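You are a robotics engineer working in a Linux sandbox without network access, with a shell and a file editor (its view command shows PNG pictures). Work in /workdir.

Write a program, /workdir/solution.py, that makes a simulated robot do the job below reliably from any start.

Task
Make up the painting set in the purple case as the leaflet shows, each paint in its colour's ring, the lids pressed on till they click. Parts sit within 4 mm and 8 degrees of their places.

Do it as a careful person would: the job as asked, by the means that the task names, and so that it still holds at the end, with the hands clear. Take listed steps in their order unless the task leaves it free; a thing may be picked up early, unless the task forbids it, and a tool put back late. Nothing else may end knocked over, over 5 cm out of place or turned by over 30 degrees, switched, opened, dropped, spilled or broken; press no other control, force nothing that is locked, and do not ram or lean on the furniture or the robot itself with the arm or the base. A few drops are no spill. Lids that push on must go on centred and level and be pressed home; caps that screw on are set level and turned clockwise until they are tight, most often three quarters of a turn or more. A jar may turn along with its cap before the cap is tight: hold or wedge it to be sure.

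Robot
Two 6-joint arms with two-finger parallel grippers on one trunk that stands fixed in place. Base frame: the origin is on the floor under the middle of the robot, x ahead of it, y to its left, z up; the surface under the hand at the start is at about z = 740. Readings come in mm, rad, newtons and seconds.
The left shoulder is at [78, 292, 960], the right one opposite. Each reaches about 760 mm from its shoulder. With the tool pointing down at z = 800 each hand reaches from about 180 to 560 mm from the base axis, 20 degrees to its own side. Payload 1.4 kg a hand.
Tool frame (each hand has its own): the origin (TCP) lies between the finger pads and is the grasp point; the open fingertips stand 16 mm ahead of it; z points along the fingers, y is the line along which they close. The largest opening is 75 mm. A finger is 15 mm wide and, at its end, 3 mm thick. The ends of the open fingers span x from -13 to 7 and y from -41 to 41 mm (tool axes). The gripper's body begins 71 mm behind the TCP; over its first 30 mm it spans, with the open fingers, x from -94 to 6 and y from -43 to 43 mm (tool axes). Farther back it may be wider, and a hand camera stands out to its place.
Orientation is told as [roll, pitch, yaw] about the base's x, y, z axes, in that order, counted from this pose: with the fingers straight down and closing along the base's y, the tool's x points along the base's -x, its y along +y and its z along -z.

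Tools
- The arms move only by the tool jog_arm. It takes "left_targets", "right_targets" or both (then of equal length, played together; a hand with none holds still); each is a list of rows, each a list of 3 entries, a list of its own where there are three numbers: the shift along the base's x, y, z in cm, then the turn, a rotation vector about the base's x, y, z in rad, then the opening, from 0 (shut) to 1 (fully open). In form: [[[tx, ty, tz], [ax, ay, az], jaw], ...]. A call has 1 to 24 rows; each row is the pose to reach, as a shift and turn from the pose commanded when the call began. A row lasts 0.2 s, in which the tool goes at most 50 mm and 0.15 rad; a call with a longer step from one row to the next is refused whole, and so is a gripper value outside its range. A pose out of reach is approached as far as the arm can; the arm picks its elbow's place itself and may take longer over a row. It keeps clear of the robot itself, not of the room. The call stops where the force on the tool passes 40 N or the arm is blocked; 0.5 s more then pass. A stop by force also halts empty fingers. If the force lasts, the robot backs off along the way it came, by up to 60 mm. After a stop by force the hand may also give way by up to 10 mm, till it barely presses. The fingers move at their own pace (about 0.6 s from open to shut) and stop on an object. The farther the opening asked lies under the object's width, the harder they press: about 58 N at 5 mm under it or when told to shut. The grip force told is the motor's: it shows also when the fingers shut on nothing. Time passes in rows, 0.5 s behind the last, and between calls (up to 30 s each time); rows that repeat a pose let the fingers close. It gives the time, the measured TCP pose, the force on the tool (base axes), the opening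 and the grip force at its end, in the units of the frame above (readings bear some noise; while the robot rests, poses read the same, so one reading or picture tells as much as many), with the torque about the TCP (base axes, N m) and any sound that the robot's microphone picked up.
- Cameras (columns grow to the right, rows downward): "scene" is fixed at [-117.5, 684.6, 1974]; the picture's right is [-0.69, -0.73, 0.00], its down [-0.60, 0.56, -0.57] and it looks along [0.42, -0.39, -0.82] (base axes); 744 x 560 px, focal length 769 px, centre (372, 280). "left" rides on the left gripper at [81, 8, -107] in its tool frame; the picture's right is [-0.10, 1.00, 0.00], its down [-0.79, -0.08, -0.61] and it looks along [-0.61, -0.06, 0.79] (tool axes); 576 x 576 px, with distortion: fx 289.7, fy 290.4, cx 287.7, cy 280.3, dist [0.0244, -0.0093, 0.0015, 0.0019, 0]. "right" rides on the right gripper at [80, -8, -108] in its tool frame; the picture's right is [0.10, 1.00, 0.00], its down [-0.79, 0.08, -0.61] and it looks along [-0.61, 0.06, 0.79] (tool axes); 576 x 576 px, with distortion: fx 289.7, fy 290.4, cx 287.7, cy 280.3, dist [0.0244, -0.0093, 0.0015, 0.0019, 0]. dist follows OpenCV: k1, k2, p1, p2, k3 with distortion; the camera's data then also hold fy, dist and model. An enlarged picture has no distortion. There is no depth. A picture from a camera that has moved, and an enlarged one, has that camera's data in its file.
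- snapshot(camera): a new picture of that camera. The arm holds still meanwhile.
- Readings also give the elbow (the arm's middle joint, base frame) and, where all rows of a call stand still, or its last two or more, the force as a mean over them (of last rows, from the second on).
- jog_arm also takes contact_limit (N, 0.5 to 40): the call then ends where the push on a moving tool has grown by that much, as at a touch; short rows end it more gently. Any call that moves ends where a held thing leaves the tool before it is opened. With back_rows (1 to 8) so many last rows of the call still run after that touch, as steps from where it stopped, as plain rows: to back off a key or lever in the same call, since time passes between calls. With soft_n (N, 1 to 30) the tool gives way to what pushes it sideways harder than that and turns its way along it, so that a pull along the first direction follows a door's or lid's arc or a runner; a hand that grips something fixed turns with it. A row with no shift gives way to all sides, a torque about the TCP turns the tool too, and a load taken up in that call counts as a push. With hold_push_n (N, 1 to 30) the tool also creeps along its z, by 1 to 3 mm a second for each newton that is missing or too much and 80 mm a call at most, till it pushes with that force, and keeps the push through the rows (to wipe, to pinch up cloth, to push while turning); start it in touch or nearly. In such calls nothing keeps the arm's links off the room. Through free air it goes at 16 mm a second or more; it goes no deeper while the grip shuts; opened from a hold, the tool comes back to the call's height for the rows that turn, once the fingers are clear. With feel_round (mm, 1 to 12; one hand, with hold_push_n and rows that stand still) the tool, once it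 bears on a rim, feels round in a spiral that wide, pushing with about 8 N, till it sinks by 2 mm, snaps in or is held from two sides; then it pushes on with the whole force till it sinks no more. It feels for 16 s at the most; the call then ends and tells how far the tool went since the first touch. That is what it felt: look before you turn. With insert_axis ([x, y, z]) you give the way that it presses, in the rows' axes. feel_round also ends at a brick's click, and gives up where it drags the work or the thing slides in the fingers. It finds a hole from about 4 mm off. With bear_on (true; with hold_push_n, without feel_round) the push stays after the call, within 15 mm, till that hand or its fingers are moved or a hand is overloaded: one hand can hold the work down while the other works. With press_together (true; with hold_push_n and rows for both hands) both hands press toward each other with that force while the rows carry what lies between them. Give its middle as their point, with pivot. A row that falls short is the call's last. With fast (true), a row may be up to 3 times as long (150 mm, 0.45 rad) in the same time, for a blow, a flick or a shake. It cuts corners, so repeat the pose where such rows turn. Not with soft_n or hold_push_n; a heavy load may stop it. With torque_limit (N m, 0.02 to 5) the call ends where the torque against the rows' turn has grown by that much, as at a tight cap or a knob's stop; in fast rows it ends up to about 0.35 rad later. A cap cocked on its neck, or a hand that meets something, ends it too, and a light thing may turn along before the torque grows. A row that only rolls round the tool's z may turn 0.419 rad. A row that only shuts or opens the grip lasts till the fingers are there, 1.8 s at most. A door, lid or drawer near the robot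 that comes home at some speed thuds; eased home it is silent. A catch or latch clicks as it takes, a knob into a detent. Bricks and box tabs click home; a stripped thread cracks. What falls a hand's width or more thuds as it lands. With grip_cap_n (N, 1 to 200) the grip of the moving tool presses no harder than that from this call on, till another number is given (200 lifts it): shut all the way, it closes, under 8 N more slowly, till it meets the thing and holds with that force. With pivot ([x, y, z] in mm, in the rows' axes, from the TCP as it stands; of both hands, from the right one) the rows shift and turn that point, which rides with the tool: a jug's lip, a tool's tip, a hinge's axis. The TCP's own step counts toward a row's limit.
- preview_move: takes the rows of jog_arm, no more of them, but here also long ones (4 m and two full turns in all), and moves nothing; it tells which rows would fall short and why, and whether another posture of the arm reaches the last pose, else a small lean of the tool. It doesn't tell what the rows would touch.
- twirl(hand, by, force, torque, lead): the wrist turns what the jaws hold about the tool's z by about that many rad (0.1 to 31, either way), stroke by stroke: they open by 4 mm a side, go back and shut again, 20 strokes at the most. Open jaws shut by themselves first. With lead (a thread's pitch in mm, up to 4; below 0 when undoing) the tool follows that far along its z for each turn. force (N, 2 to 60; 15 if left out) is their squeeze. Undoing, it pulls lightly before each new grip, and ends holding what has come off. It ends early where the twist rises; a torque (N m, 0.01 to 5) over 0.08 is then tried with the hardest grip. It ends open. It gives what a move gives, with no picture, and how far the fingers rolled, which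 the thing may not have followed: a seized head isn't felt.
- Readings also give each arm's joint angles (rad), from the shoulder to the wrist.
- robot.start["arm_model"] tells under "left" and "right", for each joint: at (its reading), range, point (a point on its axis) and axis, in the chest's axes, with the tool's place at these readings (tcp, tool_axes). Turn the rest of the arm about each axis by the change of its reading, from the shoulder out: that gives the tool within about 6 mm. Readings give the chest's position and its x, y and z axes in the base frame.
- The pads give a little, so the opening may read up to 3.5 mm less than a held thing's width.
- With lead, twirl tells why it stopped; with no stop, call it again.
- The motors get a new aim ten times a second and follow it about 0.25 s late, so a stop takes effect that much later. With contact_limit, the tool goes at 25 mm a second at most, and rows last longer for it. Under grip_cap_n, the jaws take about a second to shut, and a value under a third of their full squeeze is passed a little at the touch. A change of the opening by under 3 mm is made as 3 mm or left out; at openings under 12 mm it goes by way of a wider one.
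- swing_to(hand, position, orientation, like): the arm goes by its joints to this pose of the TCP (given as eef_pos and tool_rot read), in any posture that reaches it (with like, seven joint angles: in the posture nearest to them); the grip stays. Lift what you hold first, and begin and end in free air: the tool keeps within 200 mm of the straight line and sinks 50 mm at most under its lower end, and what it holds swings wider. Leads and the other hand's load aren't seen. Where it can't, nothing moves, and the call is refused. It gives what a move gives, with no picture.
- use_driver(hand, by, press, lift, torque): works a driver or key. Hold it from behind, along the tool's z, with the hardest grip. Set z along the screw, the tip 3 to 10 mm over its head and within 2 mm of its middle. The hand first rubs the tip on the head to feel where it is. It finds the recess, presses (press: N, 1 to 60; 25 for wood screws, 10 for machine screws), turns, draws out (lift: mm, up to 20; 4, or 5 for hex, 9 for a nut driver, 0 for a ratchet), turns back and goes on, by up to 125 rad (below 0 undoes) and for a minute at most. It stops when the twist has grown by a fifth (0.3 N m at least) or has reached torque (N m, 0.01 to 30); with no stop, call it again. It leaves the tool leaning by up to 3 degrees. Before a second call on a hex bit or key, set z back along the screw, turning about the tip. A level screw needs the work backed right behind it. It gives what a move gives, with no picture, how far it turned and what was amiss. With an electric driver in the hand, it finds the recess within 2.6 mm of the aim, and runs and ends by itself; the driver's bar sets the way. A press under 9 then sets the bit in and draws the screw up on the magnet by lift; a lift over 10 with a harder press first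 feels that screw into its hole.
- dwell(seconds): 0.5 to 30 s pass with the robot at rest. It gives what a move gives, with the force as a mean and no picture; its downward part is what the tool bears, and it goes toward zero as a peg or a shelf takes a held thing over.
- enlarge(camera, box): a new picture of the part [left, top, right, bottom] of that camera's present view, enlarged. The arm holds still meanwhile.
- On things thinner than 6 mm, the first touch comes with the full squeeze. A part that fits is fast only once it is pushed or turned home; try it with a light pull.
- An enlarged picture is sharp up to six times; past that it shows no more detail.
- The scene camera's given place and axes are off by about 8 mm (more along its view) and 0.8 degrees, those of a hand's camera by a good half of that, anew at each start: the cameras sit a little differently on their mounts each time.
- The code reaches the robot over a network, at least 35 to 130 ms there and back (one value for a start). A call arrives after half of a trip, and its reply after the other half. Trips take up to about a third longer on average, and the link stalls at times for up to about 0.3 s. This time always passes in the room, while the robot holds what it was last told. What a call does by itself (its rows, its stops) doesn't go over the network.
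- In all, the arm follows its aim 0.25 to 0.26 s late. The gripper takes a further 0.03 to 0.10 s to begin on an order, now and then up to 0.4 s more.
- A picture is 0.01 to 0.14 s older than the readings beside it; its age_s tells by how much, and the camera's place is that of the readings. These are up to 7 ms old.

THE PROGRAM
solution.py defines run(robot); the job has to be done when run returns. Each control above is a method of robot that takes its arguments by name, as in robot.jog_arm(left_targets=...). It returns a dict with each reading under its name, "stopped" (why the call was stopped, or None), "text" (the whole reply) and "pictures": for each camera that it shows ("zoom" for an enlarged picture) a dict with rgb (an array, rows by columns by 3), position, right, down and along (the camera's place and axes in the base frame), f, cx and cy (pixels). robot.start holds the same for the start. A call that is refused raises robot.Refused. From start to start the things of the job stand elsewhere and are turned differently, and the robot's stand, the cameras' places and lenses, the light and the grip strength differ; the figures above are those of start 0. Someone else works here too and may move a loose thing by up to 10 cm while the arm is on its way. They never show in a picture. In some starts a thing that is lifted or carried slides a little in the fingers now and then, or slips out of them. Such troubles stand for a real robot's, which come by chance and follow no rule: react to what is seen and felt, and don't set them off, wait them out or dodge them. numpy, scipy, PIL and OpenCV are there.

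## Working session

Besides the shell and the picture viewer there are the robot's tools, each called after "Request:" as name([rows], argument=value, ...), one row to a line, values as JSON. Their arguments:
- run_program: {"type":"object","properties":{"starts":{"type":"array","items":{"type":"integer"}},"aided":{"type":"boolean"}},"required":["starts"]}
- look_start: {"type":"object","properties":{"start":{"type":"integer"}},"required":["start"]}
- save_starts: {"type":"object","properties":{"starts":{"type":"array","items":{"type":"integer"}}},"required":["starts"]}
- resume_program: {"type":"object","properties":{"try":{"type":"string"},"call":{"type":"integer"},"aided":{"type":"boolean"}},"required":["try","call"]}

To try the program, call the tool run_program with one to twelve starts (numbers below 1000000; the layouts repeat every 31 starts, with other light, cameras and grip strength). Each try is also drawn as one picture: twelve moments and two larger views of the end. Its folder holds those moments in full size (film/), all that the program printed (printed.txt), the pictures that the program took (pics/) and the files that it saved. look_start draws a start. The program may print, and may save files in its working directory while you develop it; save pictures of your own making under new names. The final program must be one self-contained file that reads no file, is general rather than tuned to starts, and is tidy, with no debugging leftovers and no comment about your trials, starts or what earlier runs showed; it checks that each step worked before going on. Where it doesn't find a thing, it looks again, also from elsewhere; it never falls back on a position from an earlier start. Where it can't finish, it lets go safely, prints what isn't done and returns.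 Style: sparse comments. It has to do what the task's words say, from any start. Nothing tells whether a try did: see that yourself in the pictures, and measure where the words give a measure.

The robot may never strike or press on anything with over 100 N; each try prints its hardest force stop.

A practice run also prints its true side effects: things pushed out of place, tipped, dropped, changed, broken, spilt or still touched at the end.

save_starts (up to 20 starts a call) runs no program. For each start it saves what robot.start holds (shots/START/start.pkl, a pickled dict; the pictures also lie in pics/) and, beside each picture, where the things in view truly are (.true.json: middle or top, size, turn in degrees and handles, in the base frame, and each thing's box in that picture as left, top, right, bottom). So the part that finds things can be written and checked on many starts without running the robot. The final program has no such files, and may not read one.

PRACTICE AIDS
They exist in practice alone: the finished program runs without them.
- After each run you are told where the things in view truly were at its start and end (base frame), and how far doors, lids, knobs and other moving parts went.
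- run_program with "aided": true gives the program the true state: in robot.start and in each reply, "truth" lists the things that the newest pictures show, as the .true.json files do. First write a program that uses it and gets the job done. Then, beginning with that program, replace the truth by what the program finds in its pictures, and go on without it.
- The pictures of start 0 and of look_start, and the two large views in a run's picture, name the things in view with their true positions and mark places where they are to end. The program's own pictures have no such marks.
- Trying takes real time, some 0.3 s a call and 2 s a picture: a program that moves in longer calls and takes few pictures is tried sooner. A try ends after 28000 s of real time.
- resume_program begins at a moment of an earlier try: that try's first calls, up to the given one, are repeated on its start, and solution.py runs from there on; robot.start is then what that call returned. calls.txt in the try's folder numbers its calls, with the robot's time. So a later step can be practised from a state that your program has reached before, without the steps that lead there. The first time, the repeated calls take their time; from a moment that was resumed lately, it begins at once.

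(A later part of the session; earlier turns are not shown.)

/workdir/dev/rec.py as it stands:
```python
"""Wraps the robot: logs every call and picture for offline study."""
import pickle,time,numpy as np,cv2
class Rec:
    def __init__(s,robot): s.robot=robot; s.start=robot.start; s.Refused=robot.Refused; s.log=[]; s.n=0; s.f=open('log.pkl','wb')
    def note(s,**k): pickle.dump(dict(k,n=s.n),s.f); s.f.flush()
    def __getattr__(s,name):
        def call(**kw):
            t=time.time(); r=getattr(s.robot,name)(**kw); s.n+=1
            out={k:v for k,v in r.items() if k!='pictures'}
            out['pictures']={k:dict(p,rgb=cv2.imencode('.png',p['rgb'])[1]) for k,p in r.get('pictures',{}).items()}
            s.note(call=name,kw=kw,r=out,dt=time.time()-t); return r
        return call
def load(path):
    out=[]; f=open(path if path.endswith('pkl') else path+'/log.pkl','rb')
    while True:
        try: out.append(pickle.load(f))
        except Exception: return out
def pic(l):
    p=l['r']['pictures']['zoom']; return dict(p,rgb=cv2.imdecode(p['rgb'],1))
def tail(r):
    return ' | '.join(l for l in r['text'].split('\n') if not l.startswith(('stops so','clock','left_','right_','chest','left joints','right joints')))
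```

```bash
cd /workdir && ls && wc -l src/*.py solution.py && cat src/70_job.py
```

```text
cache
dev
pics
runs
shots
solution.py
src
start0
   123 src/10_base.py
    30 src/15_shapes.py
   152 src/20_view.py
   145 src/30_case.py
    75 src/35_gripper.py
   335 src/36_parts.py
   165 src/40_arm.py
   180 src/50_rig.py
   175 src/55_world.py
   228 src/57_plan.py
   187 src/60_sight.py
   441 src/70_job.py
  2263 solution.py
  4499 total


STEPS = (list(FIGURES), ["brush"], list(PAINTS), ["lid"])
GRIP = 25.0
HOVER, POISE = 45.0, 12.0
# How a part is edged in: tipped by so many degrees, so many mm short of the wall, then pushed to it with so many N.
EDGING = {"brush": (3.0, 2.5, 0.8), "lid": (7.0, -2.0, -0.8), "other": (8.0, 2.5, 1.0)}
# Row by row: mm below the mouth, and the shares of the tip, the shortfall and the push.
STROKE = np.array([[1.5, 1, 1, 0], [2, 1, 0.4, 0.5], [2.5, 1, 0, 1], [2.5, 1, 0, 1], [4, 0.9, 0, 1], [6, 0.7, 0, 0.9],
                   [8, 0.45, 0, 0.8], [9, 0.2, 0, 0.6], [10, 0.05, 0, 0.3], [10, 0, 0, 0]])


def ready(hand):
    return pose((320, 300 * SIDE[hand], 930), attitude(0, 10 * DEG))


def mouth(model):
    """How far above its end a part meets its place."""
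    return 9.5 if model.name == "lid" else FOAM - FLOOR


def tipped(T, u, shift, degrees):
    """T shifted along the level direction u, with its edge on that side tipped down."""
    return nudged(T, np.r_[shift * u, degrees * DEG * np.cross(UP, u)])


def succeeds(label, action, *arguments):
    try:
        action(*arguments)
    except Setback as setback:
        print(f"{label}: {setback}")
        note("SETBACK", label, str(setback)[:30])  # dev
        return False
    return True


class Job:
    """One arm works at a time; `held` is the pose in its tool frame of what it holds."""

    def __init__(self, robot):
        self.rig = Rig(robot)
        self.cal = self.rig.cal
        self.world = World(self.cal)
        self.sight = Sight(self.rig, self.world)
        self.planner = Planner(self.world)
        self.hand, self.held, self.first_case = None, None, None

    # Getting about

    def use(self, hand):
        """Brings this arm out over the table, or none, and the other out of its way."""
        if self.hand not in (None, hand):
            self.travel(ready(self.hand))
            self.rig.go(self.hand, PARKED)
            self.hand = None
        if hand != self.hand:
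            self.hand = hand
            self.rig.go(hand, self.cal.joints(hand, ready(hand))[0])

    def stations(self, T, part=None, jaw=0.0):
        """The way up, across and down to a tool pose, no higher than needed."""
        hand, here = self.hand, self.rig.tool(self.hand)
        P = self.planner.points(hand, np.eye(4), max(self.rig.opening(hand), jaw))
        if part:
            P = np.r_[P, apply(self.held, body_points(part.model))]
        H = cv2.dilate(self.world.heights(part), disc(6))
        for detour, z in itertools.product((False, True), np.arange(TABLE + 20, TABLE + 200, 7.0)):
            tops = [raised(S, max(z - S[2, 3], 0)) for S in (here, T)]
            if detour:
                tops.insert(1, sweep(hand, *tops, 3)[1])
                tops[1][0, 3] = 380
            way = np.concatenate([sweep(hand, A, B, 40) for A, B in zip(tops, tops[1:])])
            if self.world.clearance(H, apply(self.cal.tool(hand, self.rig.joints(hand, way)), P)).min() > 14:
                break
        return tops[int(tops[0][2, 3] < here[2, 3] + 1):] + [T] * int(tops[-1][2, 3] > T[2, 3] + 1)

    def travel(self, T, rest=0):
        self.rig.move(self.hand, *self.stations(T, jaw=75), jaw=75, rest=rest)

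    def rise(self, height, jaw=None):
        rig, hand = self.rig, self.hand
        rig.play(hand, np.r_[[rig.sent(hand)] * 2, rig.route(hand, [raised(rig.tool(hand), height)], 15)], jaw)

    # Looking

    def close_up(self, model, T, margin=1.5):
        return self.rig.look_at(self.hand, apply(T, body_points(model) * [margin, margin, 1]))

    def vantage(self, hand, xy, distance, heading, tilt):
        """A tool pose within reach from which a spot shows clear of the fingers, or None."""
        target, mount = np.r_[xy, TABLE], self.cal.mount(hand)
        d, H = target - root(hand), self.world.heights()
        for f, lean, more in itertools.product((1, 0.7, 0.4), (0, 12, -12, 24), (0, 40)):
            R = attitude(np.arctan2(d[1], d[0]) + heading * f * DEG, (tilt + lean) * DEG)
            T = pose(target - R @ apply(mount, (distance + more) * unit(np.array([0, -0.42, 1]))), R)
            q, spare = self.cal.joints(hand, T)
            free = T[2, 3] > TABLE + 110 and self.world.clearance(H, self.planner.points(hand, T, 75.0)) > 40
            if free and spare > 12 and (abs(q - (LOW + HIGH) / 2) < (HIGH - LOW) / 2 - 0.03).all():
                return T
        return None

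    def overlook(self, xy, heading=0):
        """A picture of a spot from a hand above it, or None."""
        for hand in sorted(SIDE, key=lambda h: norm(root(h)[:2] - xy) - 200 * (h == self.hand)):
            T = self.vantage(hand, xy, 300, heading, 15)
            if T is not None:
                self.use(hand)
                self.travel(T, rest=4)
                return self.rig.look(hand)
        return None

    def spot_case(self, view):
        """Looks for the case anywhere in a view."""
        T = view and find_case(view, self.cal.camera(view))
        if T is None:
            return False
        self.cal.x[40:], self.first_case = (T[0, 3], T[1, 3], yaw_of(T)), T
        self.cal.loosen_case(40)
        closer = self.rig.look_at(view.name, self.sight.case_corners())
        return self.sight.case(closer, self.sight.bodies(), rough=True) is not None

    def locate_case(self):
        self.use(None)
        if not (self.spot_case(self.rig.look("scene")) or
                any(self.spot_case(self.overlook(np.array([420.0, y]))) for y in (0, 200, -200))):
            raise Setback("the case was not found")

    def calibrate(self, hand):
        self.use(hand)
        fingers = 0
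        for heading, tilt, distance in ((0, 20, 360), (70, 10, 300), (35, 45, 330), (-35, 45, 330), (-70, 10, 300)):
            T = self.vantage(hand, self.cal.case()[:2, 3], distance, heading, tilt)
            if T is not None:
                self.rig.move(hand, T, rest=4)
                view = self.rig.look(hand)
                if self.sight.case(view, rough=True) is None:
                    self.spot_case(view)
                fingers += fingers < 2 and self.sight.fingers(view)

    def survey(self):
        """Looks over the table with the scene camera, tile by tile."""
        self.use(None)
        world, size = self.world, np.array([240.0, 440.0])
        lows = [np.array([x, y]) for x in 130 + size[0] * np.arange(3) for y in -610 + size[1] * np.arange(3)]
        views = [self.rig.look_at("scene", rectangle(-55, size[0] + 55, -55, size[1] + 55) + [*low, TABLE]) for low in lows]
        for view in views + [self.rig.look("scene")] * (world.leaflet is None):
            world.chart(view, self.cal.camera(view))
        if world.leaflet is None:
            world.find_leaflet()
        for view, low in zip(views, lows):
            self.sight.scan(view, low - 70, low + size + 70)

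    def look_for(self, part, xy, heading=0):
        view = self.overlook(xy, heading)
        if view:
            self.world.chart(view, self.cal.camera(view))
            self.sight.scan(view, xy - 230, xy + 230)
            if part.pose is None:
                self.sight.seek(view, part, xy)
        return part.pose is not None

    def search(self, part):
        """Looks where the part was last, then from afar, then on the case and all over the table."""
        if part.near is not None:
            if self.look_for(part, part.near) or self.look_for(part, part.near, 45):
                return
            self.survey()
        spots = [np.array([x, y], float) for x in (280, 470, 660) for y in (480, 200, -100, -400)]
        spots.sort(key=lambda xy: -self.world.unseen(xy) if part.near is None else norm(xy - part.near))
        if part.pose is None and not any(self.look_for(part, xy) for xy in spots + [self.cal.case()[:2, 3]]):
            part.setbacks += 2
            raise Setback("it was not found")

    def in_place(self, parts):
        """Those of the parts that show in their places, from one side or another."""
        seen = []
        for heading in (0, 50, -50):
            view = len(seen) < len(parts) and self.overlook(self.cal.case()[:2, 3], heading)
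            if view and (self.sight.case(view, self.sight.bodies()) is not None or self.spot_case(view)):
                seen += [p for p in parts if p not in seen and self.sight.seated(view, p.model, p.place)]
        return seen

    # Taking

    def plan(self, part, before=None):
        move = self.planner.plan(part, self.world.places(part.model.name), self.hand, before)
        if move is None:
            raise Setback("there is no way to take it")
        note("PLAN", part.model.name, part.xy, move.hand, np.arccos(-move.grasp[2, 2]) / DEG, move.place, move.cost)  # dev
        return move

    def approach(self, part):
        """Brings the open hand over the part and sights it there till it is seen at rest; gives the move to make."""
        move = self.plan(part)
        for _ in range(5):
            self.use(move.hand)
            first, hover, jaw = part.xy, raised(part.pose @ move.grasp, HOVER), max(move.opening, 50)
            self.rig.arrive(move.hand, *self.stations(hover, jaw=jaw), jaw=jaw)
            for margin in (3.0, 2.0, 2.0):
                last, T = part.pose, self.sight.lying(self.close_up(part.model, part.pose, margin), part)
                if T is None:
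                    raise Setback("it is not where it was")
                part.pose = level(T)
                if margin < 3 and norm(between(last, part.pose)[:2]) < 2.5:
                    break
            else:
                continue
            move = self.plan(part, move if norm(part.xy - first) < 20 else None)
            off = between(hover, raised(part.pose @ move.grasp, HOVER))
            if move.hand == self.hand and norm(off[:3]) < 12 and norm(off[3:]) < 6 * DEG:
                return move
        raise Setback("it does not lie still")

    def pick(self, part, move):
        rig, hand, top, rows = self.rig, self.hand, HOVER, np.zeros((0, 6))
        for _ in range(3):
            T = part.pose @ move.grasp
            rig.play(hand, np.r_[rows, rig.descent(hand, T, top)], move.opening)
            seen = self.sight.in_jaws(self.close_up(part.model, part.pose), part)
            part.pose, tool = part.pose if seen is None else level(seen), rig.tool(hand)
            off = between(tool, part.pose @ move.grasp)
            across = off[:3] @ tool[:3, 1]
            note("around", off[:3], across, off[3:] / DEG, "miss", between(tool, T)[:3], rig.miss[:3])  # dev
            amiss = norm((off[:3] - across * tool[:3, 1]) * [1, 1, 1.3])
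            if amiss < (2.6 if move.firm else 1.7) and abs(across) < 4 and norm(off[3:]) < 7 * DEG:
                break
            rig.miss[:3] += 0.8 * between(tool, T)[:3].clip(-6, 6)
            top, rows = 30, rig.route(hand, [raised(tool, 30)], 15)
        rig.grip(hand, GRIP if move.firm else GRIP / 2)
        note("gripped", rig.opening(hand), move.width, rig.state[hand + "_gripper_force"])  # dev
        if not -5 < rig.opening(hand) - move.width < 4:
            raise Setback("the fingers missed it")
        self.held = inv(rig.tool(hand)) @ part.pose
        self.held[1, 3] = inv(move.grasp)[1, 3]
        self.sight_hold(part)

    def sight_hold(self, part):
        """Takes note of how the part sits in the fingers; gives the picture, or None where it does not show."""
        view = self.close_up(part.model, self.rig.tool(self.hand) @ self.held)
        held = self.sight.in_hand(view, part, self.held)
        if held is None:
            return None
        self.held = held
        return view

    def drag(self, part, move):
        rig, hand = self.rig, self.hand
        T = part.pose @ move.grasp
        share = np.r_[0, 0, 0, (1 - np.cos(np.linspace(0, np.pi, int(norm(move.pull) / 9) + 2))) / 2]
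        q = rig.joints(hand, pose(rig.miss[:3] + share[:, None] * move.pull) @ T)
        q = q + [rig.push(hand, row, np.zeros(3), -2.5 * UP + 1.5 * unit(move.pull) * (s > 0)) for row, s in zip(q, share)]
        rig.play(hand, rig.descent(hand, T, HOVER), 0)
        note("drag touch", between(T, rig.tool(hand))[:3])  # dev
        rig.play(hand, q)
        note("drag end", between(T, rig.tool(hand))[:3], move.pull)  # dev
        part.pose = pose((rig.tool(hand) - T)[:3, 3] * [1, 1, 0]) @ part.pose
        self.rise(40)

    # Placing

    def carry(self, part, T):
        self.rig.arrive(self.hand, *self.stations(T @ inv(self.held), part), step=35)

    def release(self):
        self.held = None
        self.rise(40, self.rig.opening(self.hand) + RELEASE)

    def set_down(self, part, goal):
        rig, hand = self.rig, self.hand
        self.carry(part, raised(goal, 20))
        self.sight_hold(part)
        rig.play(hand, rig.descent(hand, raised(goal, -3) @ inv(self.held), 23))
        part.pose = flat(*(rig.tool(hand) @ self.held)[:2, 3], yaw_of(goal), goal[2, 3])
        self.release()

    def low_side(self, part, move, tip, attempt):
        """The level direction, square to the grip, in which the part's leading edge is to lie, and its tip."""
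        top, maps = raised(self.cal.case() @ move.goal, mouth(part.model)), self.planner.maps(part)
        ahead = unit(np.cross((top @ inv(self.held))[:3, 1], UP))
        drift = self.cal.case()[:3, 3] - self.first_case[:3, 3]
        bias = drift @ ahead / 10 + 2 * (part.model.name == "brush") * (ahead @ top[:3, 1])
        for tip in (tip, tip / 2, 0):
            T = np.array([raised(tipped(top, ahead, 0, tip * s), 2) for s in (1, -1)]) @ inv(self.held)
            costs = self.planner.strain(self.hand, T, move.width, maps, -1) + [bias, -bias]
            note("sides", costs)  # dev
            if np.isfinite(costs).any():
                return ahead * (1, -1)[costs.argsort()[attempt // 2 % 2 if costs.max() < 20 else 0]], tip
        raise Setback("its place is out of reach with this hold")

    def edge_in(self, part, move, attempt, aside):
        """One try: dips the leading edge, slides it to the wall and levels the part as it sinks.

        Aims `aside` mm along the grip. Gives where the part has got to from the mouth of its place."""
        rig, hand, model = self.rig, self.hand, part.model
        tip, short, force = EDGING.get(model.name, EDGING["other"])
        top, (u, tip) = raised(move.goal, mouth(model)), self.low_side(part, move, tip, attempt)
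        for _ in range(3):
            self.carry(part, raised(tipped(self.cal.case() @ top, u, -short, tip), POISE))
            view = self.sight_hold(part)
            if view is None:
                raise Setback("it does not show in the fingers")
            now = rig.tool(hand) @ self.held
            self.cal.loosen_case(1)
            case = self.sight.case(rig.look(hand), self.sight.bodies(part) + [(model, now)])
            if case is None:
                self.rise(80)
                if not any(self.spot_case(rig.look(name)) for name in ("scene", hand)):
                    raise Setback("the case is not where it was")
                return np.zeros(3)
            off = between(now, raised(tipped(case @ top, u, -short, tip), POISE))
            if norm(off[:3]) < 7 and norm(off[3:]) < 6 * DEG:
                break
        end = self.sight.under_lid(view, case @ move.goal, now) if model.name == "lid" else case @ move.goal
        top = raised(end, mouth(model))
        goal = pose(aside * rig.tool(hand)[:3, 1] + 1.2 * (attempt >= 3) * rz(2.4 * attempt)[:, 0]) @ top
        T = np.array([raised(tipped(goal, u, -short * s, tip * t), -depth) for depth, t, s, _ in STROKE]) @ inv(self.held)
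        q = rig.joints(hand, pose(rig.miss[:3]) @ T)
        q = q + rig.push(hand, q[0], self.held[:3, 3], force * STROKE[:, 3:] * u)
        rig.play(hand, np.r_[rig.descent(hand, T[0], POISE + STROKE[0, 0]), rig.led(q)])
        end = between(top, rig.tool(hand) @ self.held)
        note("EDGE", model.name, "off", off[:3], off[3:] / DEG, "miss", rig.miss[:3], "u", u[:2], "end", end[:3], end[3:] / DEG)  # dev
        return end[:3]

    def press(self, force):
        """Bears straight down on the held lid."""
        rig, hand = self.rig, self.hand
        bear = rig.push(hand, rig.q(hand), self.held[:3, 3], -force * UP)
        rows = rig.sent(hand) + np.array([0, 0, 0.3, 0.6, 0.85, 1, 1, 1, 0.6, 0.25, 0])[:, None] * bear
        note("PRESS", force)  # dev
        rig.play(hand, rows, 0, grip_cap_n=200)

    def insert(self, part, move):
        rig, lid, clicks = self.rig, part.model.name == "lid", self.rig.clicks
        aside = 0.0
        for attempt in range(6):
            end = self.edge_in(part, move, attempt, aside)
            sunk, aside = end[2] < -3.2, np.clip(aside - 0.6 * end @ rig.tool(self.hand)[:3, 1], -3, 3)
            for force in (22, 28, 34) if lid and sunk else ():
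                if rig.clicks == clicks:
                    succeeds("lid", self.press, force)
            if rig.clicks > clicks if lid else sunk:
                break
        else:
            raise Setback("it does not go home")
        part.pose, part.place = self.cal.case() @ move.goal, move.place
        self.release()
        view = rig.look(self.hand)
        self.cal.loosen_case(2)
        self.sight.case(view, self.sight.bodies())
        if not (self.sight.seated(view, part.model, part.place) or lid or self.in_place([part])):
            part.lose()
            raise Setback("it does not show in its place")

    # The job

    def transfer(self, part):
        """Takes the part to its place, or a stage nearer to it."""
        move = self.approach(part)
        if move.pull is not None:
            return self.drag(part, move)
        part.tried.append((part.pose @ move.grasp)[:3, :3])
        self.pick(part, move)
        if move.place:
            self.insert(part, move)
        else:
            self.set_down(part, move.goal)
        part.tried.pop()

    def recover(self, part=None):
        """Lifts the hand clear and puts back what it still holds; the part is then to be looked for."""
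        rig, hand = self.rig, self.hand
        if hand:
            if self.held is not None and rig.opening(hand) < 5:
                part.pose, self.held = level(rig.tool(hand) @ self.held), None
            self.rise(40, rig.opening(hand) + RELEASE if self.held is None else 0)
            rig.go(hand, rig.sent(hand))
        if self.held is not None:
            self.set_down(part, part.pose)
            self.locate_case()
        if part and not part.place:
            part.lose()

    def urgency(self, part):
        """Missing parts come first, then far ones, while the case is low, then those beside the arm in use."""
        if part.pose is None:
            return -(part.setbacks // 3), np.inf
        far = min(norm(part.xy - root(hand)[:2]) for hand in SIDE)
        return -(part.setbacks // 3), far * 10 if far > 640 else SIDE[self.hand or "left"] * part.xy[1]

    def work(self, part):
        if not succeeds(part.model.name, self.search if part.pose is None else self.transfer, part):
            part.setbacks += 1
            any(succeeds(part.model.name, self.recover, part) for _ in range(3))
            self.held = None

    def step(self, names):
        for _ in range(60):
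            todo = [p for p in self.world.kit if p.model.name in names and not p.place and p.setbacks < 6]
            todo = [p for p in todo if self.world.places(p.model.name)]
            if todo:
                self.work(max(todo, key=self.urgency))

    def prepare(self):
        self.recover()
        for hand in SIDE:
            self.rig.go(hand, PARKED)
        self.hand = None
        self.locate_case()
        for hand in SIDE:
            self.calibrate(hand)
        self.survey()
        for part in self.world.kit:
            if part.pose is None:
                self.work(part)
        self.world.rests = [p.pose for p in self.world.loose("brush")]

    def review(self):
        """Looks the set over; what does not show in its place is to be done again."""
        lidded = [p.place for p in self.world.parts if p.model.name == "lid"]
        parts = [p for p in self.world.parts if p.place and not (p.model.name in PAINTS and p.place in lidded)]
        amiss = set(parts) - set(self.in_place(parts))
        for part in amiss:
            if part.model.name != "lid":
                part.lose()
        if amiss:
            raise Setback("not seen in place: " + ", ".join(p.model.name for p in amiss))

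    def run(self):
        if any(succeeds("start", self.prepare) for _ in range(3)):
            for _ in range(2):
                for names in STEPS:
                    self.step(names)
                if succeeds("review", self.review):
                    break
        any(succeeds("end", self.use, None) for _ in range(3))
        undone = [p.model.name for p in self.world.kit if not p.place]
        print("Not done: " + ", ".join(undone) if undone else "The set is made up.")


def run(robot):
    Job(robot).run()
```

Request:
run_program(starts=[1,2,9,3,12,4,8,10], aided=true)

```text
start 1: the program ran to its end; ended at 1945 s after 1276 calls; force stops 0; side effects: none; picture: runs/022_start1/film.png
truly, at the start (base frame, mm): painting set case middle [512.0, 40.0, 749.0], turned 7.0 degrees; chunky plaster star middle [505.0, 277.0, 752.0], turned -11.0 degrees; chunky plaster butterfly middle [652.0, 337.0, 749.0], turned 167.0 degrees; chunky plaster daisy middle [319.0, 207.0, 749.0], turned 32.0 degrees; chunky plaster frog middle [377.0, 512.0, 749.0], turned -4.0 degrees; chunky plaster heart middle [704.0, 420.0, 749.0], turned 112.0 degrees; chunky plaster paw middle [394.0, 444.0, 751.0], turned 131.0 degrees; red paint pot middle [527.0, -155.0, 755.0], turned 100.0 degrees; yellow paint pot middle [484.0, -235.0, 755.0], turned 173.0 degrees; green paint pot middle [444.0, -130.0, 755.0], turned -81.0 degrees; blue paint pot middle [590.0, -390.0, 755.0], turned 162.0 degrees; pink paint pot middle [544.0, -232.0, 755.0], turned 142.0 degrees; chunky paint brush middle [289.0, 337.0, 757.0], turned 172.0 degrees; chunky paint brush middle [332.0, 331.0, 757.0], turned 172.0 degrees; paint pot lid middle [292.0, 39.0,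 746.0], turned 70.0 degrees; paint pot lid middle [658.0, -250.0, 746.0], turned -142.0 degrees
truly, at the end (base frame, mm): painting set case middle [512.0, 39.0, 749.0], turned 7.0 degrees; chunky plaster star middle [446.0, 35.0, 757.0], turned -65.0 degrees; chunky plaster butterfly middle [511.0, 39.0, 757.0], turned 7.0 degrees; chunky plaster daisy middle [579.0, 49.0, 757.0], turned 7.0 degrees; chunky plaster frog middle [451.0, -29.0, 757.0], turned 7.0 degrees; chunky plaster heart middle [521.0, -23.0, 757.0], turned 6.0 degrees; chunky plaster paw middle [588.0, -13.0, 757.0], turned 6.0 degrees; red paint pot middle [393.0, 93.0, 763.0], turned 173.0 degrees; yellow paint pot middle [448.0, 100.0, 763.0], turned -140.0 degrees; green paint pot middle [504.0, 106.0, 763.0], turned 6.0 degrees; blue paint pot middle [560.0, 113.0, 763.0], turned -163.0 degrees; pink paint pot middle [615.0, 119.0, 763.0], turned -170.0 degrees; chunky paint brush middle [388.0, -9.0, 757.0], turned -82.0 degrees; chunky paint brush middle [643.0, 25.0, 753.0], turned 7.0 degrees; paint pot lid middle [393.0, 93.0, 775.0], turned 72.0 degrees; paint pot lid middle [662.0, -247.0, 746.0], turned -142.0 degrees
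lid: it does not go home
[326] SETBACK lid it does not go home
lid: it does not go home
[383] SETBACK lid it does not go home
lid: it does not go home
[441] SETBACK lid it does not go home
lid: it does not go home
[500] SETBACK lid it does not go home
lid: it does not go home
[554] SETBACK lid it does not go home
lid: it does not go home
[626] SETBACK lid it does not go home
lid: it does not go home
[684] SETBACK lid it does not go home
lid: it does not go home
[741] SETBACK lid it does not go home
lid: it does not go home
[799] SETBACK lid it does not go home
lid: it does not go home
[857] SETBACK lid it does not go home
lid: it does not go home
[914] SETBACK lid it does not go home
lid: it does not go home
[984] SETBACK lid it does not go home
lid: it does not go home
[1041] SETBACK lid it does not go home
lid: it does not go home
[1110] SETBACK lid it does not go home
lid: it does not go home
[1166] SETBACK lid it does not go home
lid: it does not go home
[1222] SETBACK lid it does not go home
Not done: lid
[1276] clock 1945.10

start 2: the program ran to its end; ended at 744 s after 400 calls; force stops 0; side effects: none; picture: runs/022_start2/film.png
truly, at the start (base frame, mm): painting set case middle [496.0, -15.0, 749.0], turned -90.0 degrees; chunky plaster star middle [325.0, 452.0, 749.0], turned 71.0 degrees; chunky plaster butterfly middle [660.0, 30.0, 749.0], turned -101.0 degrees; chunky plaster daisy middle [420.0, 267.0, 752.0], turned -28.0 degrees; chunky plaster frog middle [504.0, 479.0, 749.0], turned -108.0 degrees; chunky plaster heart middle [319.0, 63.0, 749.0], turned -57.0 degrees; chunky plaster paw middle [439.0, 390.0, 752.0], turned 106.0 degrees; red paint pot middle [438.0, -292.0, 755.0], turned -168.0 degrees; yellow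 paint pot middle [668.0, -172.0, 755.0], turned 19.0 degrees; green paint pot middle [531.0, -415.0, 755.0], turned -150.0 degrees; blue paint pot middle [467.0, -236.0, 755.0], turned 30.0 degrees; pink paint pot middle [326.0, -369.0, 755.0], turned -6.0 degrees; chunky paint brush middle [304.0, 295.0, 757.0], turned -177.0 degrees; chunky paint brush middle [348.0, 297.0, 757.0], turned -177.0 degrees; paint pot lid middle [495.0, -358.0, 746.0], turned 4.0 degrees; paint pot lid middle [329.0, -53.0, 746.0], turned 165.0 degrees
truly, at the end (base frame, mm): painting set case middle [495.0, -16.0, 749.0], turned -90.0 degrees; chunky plaster star middle [496.0, 50.0, 757.0], turned 126.0 degrees; chunky plaster butterfly middle [498.0, -15.0, 757.0], turned -90.0 degrees; chunky plaster daisy middle [498.0, -84.0, 757.0], turned -90.0 degrees; chunky plaster frog middle [435.0, 53.0, 757.0], turned -89.0 degrees; chunky plaster heart middle [433.0, -18.0, 757.0], turned -90.0 degrees; chunky plaster paw middle [436.0, -83.0, 757.0], turned -89.0 degrees; red paint pot middle [563.0, 97.0, 763.0], turned -126.0 degrees; yellow paint pot middle [563.0, 41.0, 763.0], turned 35.0 degrees; green paint pot middle [564.0, -15.0, 763.0], turned -137.0 degrees; blue paint pot middle [564.0, -71.0, 763.0], turned 52.0 degrees; pink paint pot middle [563.0, -127.0, 763.0], turned -43.0 degrees; chunky paint brush middle [467.0, -145.0, 753.0], turned -90.0 degrees; chunky paint brush middle [466.0, 112.0, 753.0], turned -90.0 degrees; paint pot lid middle [563.0, -127.0, 775.0], turned -21.0 degrees; paint pot lid middle [563.0, 41.0, 775.0], turned 165.0 degrees
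butterfly: it is not where it was
[43] SETBACK butterfly it is not where it was
star: it does not go home
[115] SETBACK star it does not go home
lid: stopped in row 13 (right hand): the arm was blocked; the commanded pose is now the measured one
[311] SETBACK lid stopped in row 13 (right hand)
lid: stopped in row 24 (right hand): the arm was blocked (hand on something outside); the commanded pose is now the measured one
[358] SETBACK lid stopped in row 24 (right hand)
The set is made up.
[400] clock 743.70

start 9: the program ran to its end; ended at 798 s after 448 calls; force stops 0; side effects: none; picture: runs/022_start9/film.png
truly, at the start (base frame, mm): painting set case middle [489.0, 75.0, 749.0], turned -96.0 degrees; chunky plaster star middle [476.0, 434.0, 752.0], turned 21.0 degrees; chunky plaster butterfly middle [318.0, 200.0, 749.0], turned 84.0 degrees; chunky plaster daisy middle [584.0, 471.0, 752.0], turned 134.0 degrees; chunky plaster frog middle [660.0, 137.0, 749.0], turned -40.0 degrees; chunky plaster heart middle [658.0, 338.0, 749.0], turned 83.0 degrees; chunky plaster paw middle [487.0, 518.0, 752.0], turned -3.0 degrees; red paint pot middle [468.0, -287.0, 755.0], turned 77.0 degrees; yellow paint pot middle [518.0, -360.0, 755.0], turned 177.0 degrees; green paint pot middle [544.0, -148.0, 755.0], turned 85.0 degrees; blue paint pot middle [449.0, -182.0, 755.0], turned -81.0 degrees; pink paint pot middle [316.0, -72.0, 755.0], turned -84.0 degrees; chunky paint brush middle [296.0, 425.0, 757.0], turned 172.0 degrees; chunky paint brush middle [339.0, 419.0, 757.0], turned 172.0 degrees; paint pot lid middle [522.0, -198.0, 746.0], turned 0.0 degrees; paint pot lid middle [570.0, -261.0, 746.0], turned -128.0 degrees
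truly, at the end (base frame, mm): painting set case middle [488.0, 75.0, 749.0], turned -96.0 degrees; chunky plaster star middle [499.0, 142.0, 757.0], turned -96.0 degrees; chunky plaster butterfly middle [490.0, 76.0, 757.0], turned -96.0 degrees; chunky plaster daisy middle [486.0, 7.0, 757.0], turned 24.0 degrees; chunky plaster frog middle [436.0, 148.0, 757.0], turned -95.0 degrees; chunky plaster heart middle [427.0, 79.0, 757.0], turned -96.0 degrees; chunky plaster paw middle [421.0, 14.0, 757.0], turned -96.0 degrees; red paint pot middle [567.0, 179.0, 763.0], turned 142.0 degrees; yellow paint pot middle [561.0, 124.0, 763.0], turned -138.0 degrees; green paint pot middle [556.0, 69.0, 763.0], turned 120.0 degrees; blue paint pot middle [551.0, 13.0, 763.0], turned -58.0 degrees; pink paint pot middle [544.0, -43.0, 763.0], turned -150.0 degrees; chunky paint brush middle [473.0, 205.0, 753.0], turned 84.0 degrees; chunky paint brush middle [447.0, -50.0, 753.0], turned 84.0 degrees; paint pot lid middle [556.0, 69.0, 775.0], turned 35.0 degrees; paint pot lid middle [544.0, -43.0, 775.0], turned -103.0 degrees
lid: stopped in row 12 (right hand): the arm was blocked; the commanded pose is now the measured one
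[283] SETBACK lid stopped in row 12 (right hand)
lid: stopped in row 11 (right hand): the arm was blocked; the commanded pose is now the measured one
[352] SETBACK lid stopped in row 11 (right hand)
lid: it does not go home
[401] SETBACK lid it does not go home
The set is made up.
[448] clock 797.60

start 3: the program ran to its end; ended at 597 s after 322 calls; force stops 0; side effects: none; picture: runs/022_start3/film.png
truly, at the start (base frame, mm): painting set case middle [469.0, 25.0, 749.0], turned -90.0 degrees; chunky plaster star middle [626.0, 272.0, 749.0], turned -27.0 degrees; chunky plaster butterfly middle [435.0, 387.0, 752.0], turned -86.0 degrees; chunky plaster daisy middle [575.0, 412.0, 751.0], turned -92.0 degrees; chunky plaster frog middle [317.0, 468.0, 749.0], turned 173.0 degrees; chunky plaster heart middle [311.0, 123.0, 749.0], turned -154.0 degrees; chunky plaster paw middle [446.0, 482.0, 749.0], turned 123.0 degrees; red paint pot middle [573.0, -334.0, 755.0], turned -76.0 degrees; yellow paint pot middle [616.0, 69.0, 755.0], turned -174.0 degrees; green paint pot middle [403.0, -289.0, 755.0], turned 113.0 degrees; blue paint pot middle [471.0, -318.0, 755.0], turned -89.0 degrees; pink paint pot middle [733.0, -258.0, 755.0], turned 163.0 degrees; chunky paint brush middle [295.0, 312.0, 757.0], turned -177.0 degrees; chunky paint brush middle [339.0, 314.0, 757.0], turned -177.0 degrees; paint pot lid middle [345.0, -244.0, 746.0], turned 97.0 degrees; paint pot lid middle [469.0, -200.0, 746.0], turned -10.0 degrees
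truly, at the end (base frame, mm): painting set case middle [469.0, 24.0, 749.0], turned -90.0 degrees; chunky plaster star middle [473.0, 91.0, 757.0], turned -90.0 degrees; chunky plaster butterfly middle [470.0, 25.0, 757.0], turned -90.0 degrees; chunky plaster daisy middle [472.0, -44.0, 757.0], turned 150.0 degrees; chunky plaster frog middle [408.0, 92.0, 757.0], turned -90.0 degrees; chunky plaster heart middle [405.0, 23.0, 757.0], turned -91.0 degrees; chunky plaster paw middle [407.0, -44.0, 757.0], turned -90.0 degrees; red paint pot middle [537.0, 136.0, 763.0], turned -47.0 degrees; yellow paint pot middle [537.0, 81.0, 763.0], turned 95.0 degrees; green paint pot middle [537.0, 25.0, 763.0], turned 134.0 degrees; blue paint pot middle [537.0, -32.0, 763.0], turned -59.0 degrees; pink paint pot middle [537.0, -87.0, 763.0], turned 113.0 degrees; chunky paint brush middle [439.0, -104.0, 753.0], turned -90.0 degrees; chunky paint brush middle [440.0, 152.0, 753.0], turned -90.0 degrees; paint pot lid middle [537.0, -32.0, 775.0], turned 127.0 degrees; paint pot lid middle [537.0, -87.0, 775.0], turned -41.0 degrees
The set is made up.
[322] clock 597.40

start 12: the program ran to its end; ended at 763 s after 376 calls; force stops 0; side effects: none; picture: runs/022_start12/film.png
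truly, at the start (base frame, mm): painting set case middle [369.0, -25.0, 749.0], turned -90.0 degrees; chunky plaster star middle [366.0, 365.0, 752.0], turned -179.0 degrees; chunky plaster butterfly middle [528.0, 16.0, 749.0], turned 147.0 degrees; chunky plaster daisy middle [447.0, 414.0, 751.0], turned 154.0 degrees; chunky plaster frog middle [578.0, 350.0, 749.0], turned 82.0 degrees; chunky plaster heart middle [340.0, 191.0, 752.0], turned -35.0 degrees; red paint pot middle [571.0, -163.0, 755.0], turned 35.0 degrees; yellow paint pot middle [563.0, -438.0, 755.0], turned 174.0 degrees; green paint pot middle [363.0, -234.0, 755.0], turned -88.0 degrees; blue paint pot middle [638.0, -305.0, 755.0], turned 142.0 degrees; pink paint pot middle [432.0, -366.0, 755.0], turned -85.0 degrees; chunky paint brush middle [202.0, 290.0, 757.0], turned 174.0 degrees; chunky paint brush middle [246.0, 286.0, 757.0], turned 174.0 degrees; paint pot lid middle [266.0, -297.0, 746.0], turned 90.0 degrees; paint pot lid middle [554.0, -98.0, 746.0], turned 164.0 degrees; paint pot lid middle [371.0, -326.0, 746.0], turned 50.0 degrees
truly, at the end (base frame, mm): painting set case middle [369.0, -26.0, 749.0], turned -90.0 degrees; chunky plaster star middle [370.0, 41.0, 757.0], turned 126.0 degrees; chunky plaster butterfly middle [370.0, -25.0, 757.0], turned -91.0 degrees; chunky plaster daisy middle [371.0, -94.0, 757.0], turned -30.0 degrees; chunky plaster frog middle [308.0, 41.0, 757.0], turned -90.0 degrees; chunky plaster heart middle [306.0, -28.0, 757.0], turned -90.0 degrees; chunky plaster paw middle [308.0, -93.0, 757.0], turned -90.0 degrees; red paint pot middle [436.0, 86.0, 763.0], turned 34.0 degrees; yellow paint pot middle [437.0, 31.0, 763.0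], turned 22.0 degrees; green paint pot middle [436.0, -25.0, 763.0], turned -143.0 degrees; blue paint pot middle [437.0, -82.0, 763.0], turned 56.0 degrees; pink paint pot middle [437.0, -137.0, 763.0], turned -164.0 degrees; chunky paint brush middle [340.0, 102.0, 753.0], turned 90.0 degrees; chunky paint brush middle [341.0, -154.0, 753.0], turned -90.0 degrees; paint pot lid middle [437.0, -82.0, 775.0], turned 75.0 degrees; paint pot lid middle [436.0, 86.0, 775.0], turned 165.0 degrees
brush: there is no way to take it
[151] SETBACK brush there is no way to take it
brush: a move was refused: row 1 steps farther than a row can; nothing moved
[158] SETBACK brush a move was refused: row 1 step
brush: a move was refused: row 1 steps farther than a row can; nothing moved
[165] SETBACK brush a move was refused: row 1 step
brush: there is no way to take it
[170] SETBACK brush there is no way to take it
brush: there is no way to take it
[174] SETBACK brush there is no way to take it
review: not seen in place: brush
[343] SETBACK review not seen in place: brush
The set is made up.
[374] clock 763.00

start 4: the program ran to its end; ended at 995 s after 577 calls; force stops 0; side effects: none; picture: runs/022_start4/film.png
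truly, at the start (base frame, mm): painting set case middle [531.0, 75.0, 749.0], turned -92.0 degrees; chunky plaster star middle [596.0, 575.0, 749.0], turned 2.0 degrees; chunky plaster butterfly middle [729.0, 412.0, 749.0], turned 43.0 degrees; chunky plaster daisy middle [483.0, 547.0, 749.0], turned -4.0 degrees; chunky plaster frog middle [696.0, 324.0, 749.0], turned -116.0 degrees; chunky plaster heart middle [489.0, 372.0, 752.0], turned 106.0 degrees; chunky plaster paw middle [537.0, 468.0, 752.0], turned 14.0 degrees; red paint pot middle [718.0, 120.0, 755.0], turned -160.0 degrees; yellow paint pot middle [381.0, -121.0, 755.0], turned 91.0 degrees; green paint pot middle [707.0, -78.0, 755.0], turned 162.0 degrees; blue paint pot middle [379.0, -342.0, 755.0], turned 143.0 degrees; pink paint pot middle [426.0, -243.0, 755.0], turned 120.0 degrees; chunky paint brush middle [366.0, 358.0, 757.0], turned 173.0 degrees; chunky paint brush middle [410.0, 353.0, 757.0], turned 173.0 degrees; paint pot lid middle [708.0, -255.0, 746.0], turned -46.0 degrees; paint pot lid middle [663.0, -347.0, 746.0], turned -161.0 degrees
truly, at the end (base frame, mm): painting set case middle [531.0, 74.0, 749.0], turned -92.0 degrees; chunky plaster star middle [539.0, 141.0, 757.0], turned -92.0 degrees; chunky plaster butterfly middle [533.0, 74.0, 757.0], turned -92.0 degrees; chunky plaster daisy middle [533.0, 5.0, 757.0], turned 28.0 degrees; chunky plaster frog middle [475.0, 145.0, 757.0], turned -92.0 degrees; chunky plaster heart middle [469.0, 74.0, 757.0], turned -93.0 degrees; chunky plaster paw middle [469.0, 9.0, 757.0], turned -92.0 degrees; red paint pot middle [604.0, 183.0, 763.0], turned 137.0 degrees; yellow paint pot middle [602.0, 128.0, 763.0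], turned 38.0 degrees; green paint pot middle [599.0, 72.0, 763.0], turned 151.0 degrees; blue paint pot middle [597.0, 16.0, 763.0], turned 160.0 degrees; pink paint pot middle [594.0, -40.0, 763.0], turned 153.0 degrees; chunky paint brush middle [507.0, 203.0, 753.0], turned 88.0 degrees; chunky paint brush middle [497.0, -53.0, 753.0], turned 88.0 degrees; paint pot lid middle [599.0, 72.0, 775.0], turned -29.0 degrees; paint pot lid middle [597.0, 16.0, 775.0], turned -136.0 degrees
butterfly: the fingers missed it
[57] SETBACK butterfly the fingers missed it
butterfly: the fingers missed it
[67] SETBACK butterfly the fingers missed it
lid: stopped in row 12 (right hand): the arm was blocked; the commanded pose is now the measured one
[312] SETBACK lid stopped in row 12 (right hand)
lid: it is not where it was
[320] SETBACK lid it is not where it was
lid: it is not where it was
[332] SETBACK lid it is not where it was
lid: it is not where it was
[345] SETBACK lid it is not where it was
lid: it does not go home
[395] SETBACK lid it does not go home
lid: it is not where it was
[426] SETBACK lid it is not where it was
lid: it is not where it was
[439] SETBACK lid it is not where it was
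lid: it is not where it was
[452] SETBACK lid it is not where it was
lid: it is not where it was
[464] SETBACK lid it is not where it was
lid: it is not where it was
[477] SETBACK lid it is not where it was
lid: it does not go home
[527] SETBACK lid it does not go home
Not done: lid
[576] clock 995.30

start 8: the program ran to its end; ended at 1453 s after 704 calls; force stops 0; side effects: none; picture: runs/022_start8/film.png
truly, at the start (base frame, mm): painting set case middle [512.0, -4.0, 749.0], turned -6.0 degrees; chunky plaster star middle [475.0, 379.0, 752.0], turned -160.0 degrees; chunky plaster butterfly middle [539.0, 164.0, 749.0], turned -147.0 degrees; chunky plaster daisy middle [629.0, 286.0, 749.0], turned -179.0 degrees; chunky plaster frog middle [627.0, 208.0, 749.0], turned -61.0 degrees; chunky plaster heart middle [669.0, 393.0, 749.0], turned 70.0 degrees; chunky plaster paw middle [310.0, 226.0, 749.0], turned 134.0 degrees; red paint pot middle [306.0, 6.0, 755.0], turned -45.0 degrees; yellow paint pot middle [415.0, -420.0, 755.0], turned 79.0 degrees; green paint pot middle [553.0, -214.0, 755.0], turned 30.0 degrees; blue paint pot middle [594.0, -304.0, 755.0], turned 126.0 degrees; pink paint pot middle [614.0, -224.0, 755.0], turned 138.0 degrees; chunky paint brush middle [308.0, 371.0, 757.0], turned 169.0 degrees; chunky paint brush middle [351.0, 363.0, 757.0], turned 169.0 degrees; paint pot lid middle [757.0, -354.0, 746.0], turned -155.0 degrees; paint pot lid middle [476.0, -420.0, 746.0], turned 65.0 degrees
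truly, at the end (base frame, mm): painting set case middle [510.0, -7.0, 749.0], turned -6.0 degrees; chunky plaster star middle [444.0, 2.0, 757.0], turned -77.0 degrees; chunky plaster butterfly middle [509.0, -5.0, 757.0], turned -6.0 degrees; chunky plaster daisy middle [578.0, -12.0, 757.0], turned 174.0 degrees; chunky plaster frog middle [436.0, -61.0, 757.0], turned -7.0 degrees; chunky plaster heart middle [504.0, -70.0, 757.0], turned -6.0 degrees; chunky plaster paw middle [572.0, -74.0, 757.0], turned -6.0 degrees; red paint pot middle [405.0, 72.0, 763.0], turned -49.0 degrees; yellow paint pot middle [460.0, 66.0, 763.0], turned 95.0 degrees; green paint pot middle [517.0, 61.0, 763.0], turned 66.0 degrees; blue paint pot middle [572.0, 55.0, 763.0], turned 142.0 degrees; pink paint pot middle [629.0, 49.0, 763.0], turned 157.0 degrees; chunky paint brush middle [635.0, -48.0, 753.0], turned -6.0 degrees; chunky paint brush middle [379.0, -27.0, 757.0], turned -95.0 degrees; paint pot lid middle [405.0, 72.0, 775.0], turned -161.0 degrees; paint pot lid middle [460.0, 66.0, 775.0], turned 79.0 degrees
heart: it does not go home
[165] SETBACK heart it does not go home
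frog: it is not where it was
[195] SETBACK frog it is not where it was
paw: it is not where it was
[299] SETBACK paw it is not where it was
paw: it is not where it was
[322] SETBACK paw it is not where it was
lid: it does not go home
[639] SETBACK lid it does not go home
lid: it is not where it was
[659] SETBACK lid it is not where it was
lid: it is not where it was
[666] SETBACK lid it is not where it was
lid: it is not where it was
[673] SETBACK lid it is not where it was
lid: it is not where it was
[680] SETBACK lid it is not where it was
The set is made up.
[704] clock 1453.00

start 10: the program ran to its end; ended at 906 s after 462 calls; force stops 0; side effects: none; picture: runs/022_start10/film.png
truly, at the start (base frame, mm): painting set case middle [557.0, 108.0, 749.0], turned -174.0 degrees; chunky plaster star middle [680.0, 600.0, 749.0], turned -80.0 degrees; chunky plaster butterfly middle [487.0, 287.0, 749.0], turned 155.0 degrees; chunky plaster daisy middle [501.0, 628.0, 749.0], turned 35.0 degrees; chunky plaster frog middle [341.0, 112.0, 749.0], turned -99.0 degrees; chunky plaster heart middle [328.0, 306.0, 749.0], turned -163.0 degrees; chunky plaster paw middle [366.0, 570.0, 749.0], turned -18.0 degrees; red paint pot middle [394.0, -254.0, 755.0], turned -148.0 degrees; yellow paint pot middle [590.0, -290.0, 755.0], turned -51.0 degrees; green paint pot middle [476.0, -190.0, 755.0], turned -155.0 degrees; blue paint pot middle [490.0, -128.0, 755.0], turned 24.0 degrees; pink paint pot middle [565.0, -212.0, 755.0], turned -13.0 degrees; chunky paint brush middle [374.0, 436.0, 757.0], turned 170.0 degrees; chunky paint brush middle [417.0, 428.0, 757.0], turned 170.0 degrees; paint pot lid middle [336.0, -52.0, 746.0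], turned 89.0 degrees; paint pot lid middle [474.0, -296.0, 746.0], turned 64.0 degrees
truly, at the end (base frame, mm): painting set case middle [556.0, 107.0, 749.0], turned -174.0 degrees; chunky plaster star middle [623.0, 109.0, 757.0], turned -66.0 degrees; chunky plaster butterfly middle [559.0, 106.0, 757.0], turned -174.0 degrees; chunky plaster daisy middle [489.0, 97.0, 757.0], turned -55.0 degrees; chunky plaster frog middle [618.0, 173.0, 757.0], turned -175.0 degrees; chunky plaster heart middle [550.0, 170.0, 757.0], turned -175.0 degrees; chunky plaster paw middle [483.0, 160.0, 757.0], turned -176.0 degrees; red paint pot middle [674.0, 51.0, 763.0], turned 174.0 degrees; yellow paint pot middle [619.0, 45.0, 763.0], turned -30.0 degrees; green paint pot middle [560.0, 34.0, 768.0], turned -127.0 degrees; blue paint pot middle [508.0, 35.0, 763.0], turned 60.0 degrees; pink paint pot middle [452.0, 29.0, 763.0], turned -167.0 degrees; chunky paint brush middle [425.0, 123.0, 753.0], turned -174.0 degrees; chunky paint brush middle [682.0, 147.0, 753.0], turned -174.0 degrees; paint pot lid middle [336.0, -52.0, 746.0], turned 89.0 degrees; paint pot lid middle [452.0, 29.0, 775.0], turned -150.0 degrees
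star: it is not where it was
[94] SETBACK star it is not where it was
star: stopped in row 10 (left hand): the held thing left the tool; the commanded pose is now the measured one
[129] SETBACK star stopped in row 10 (left hand):
star: it is not where it was
[144] SETBACK star it is not where it was
frog: it is not where it was
[174] SETBACK frog it is not where it was
lid: stopped in row 12 (right hand): the arm was blocked; the commanded pose is now the measured one
[406] SETBACK lid stopped in row 12 (right hand)
lid: it is not where it was
[414] SETBACK lid it is not where it was
lid: it is not where it was
[420] SETBACK lid it is not where it was
lid: it is not where it was
[426] SETBACK lid it is not where it was
lid: it is not where it was
[432] SETBACK lid it is not where it was
lid: it is not where it was
[438] SETBACK lid it is not where it was
lid: it is not where it was
[444] SETBACK lid it is not where it was
review: not seen in place: lid
[453] SETBACK review not seen in place: lid
review: not seen in place: lid
[460] SETBACK review not seen in place: lid
Not done: lid
[462] clock 905.60
```

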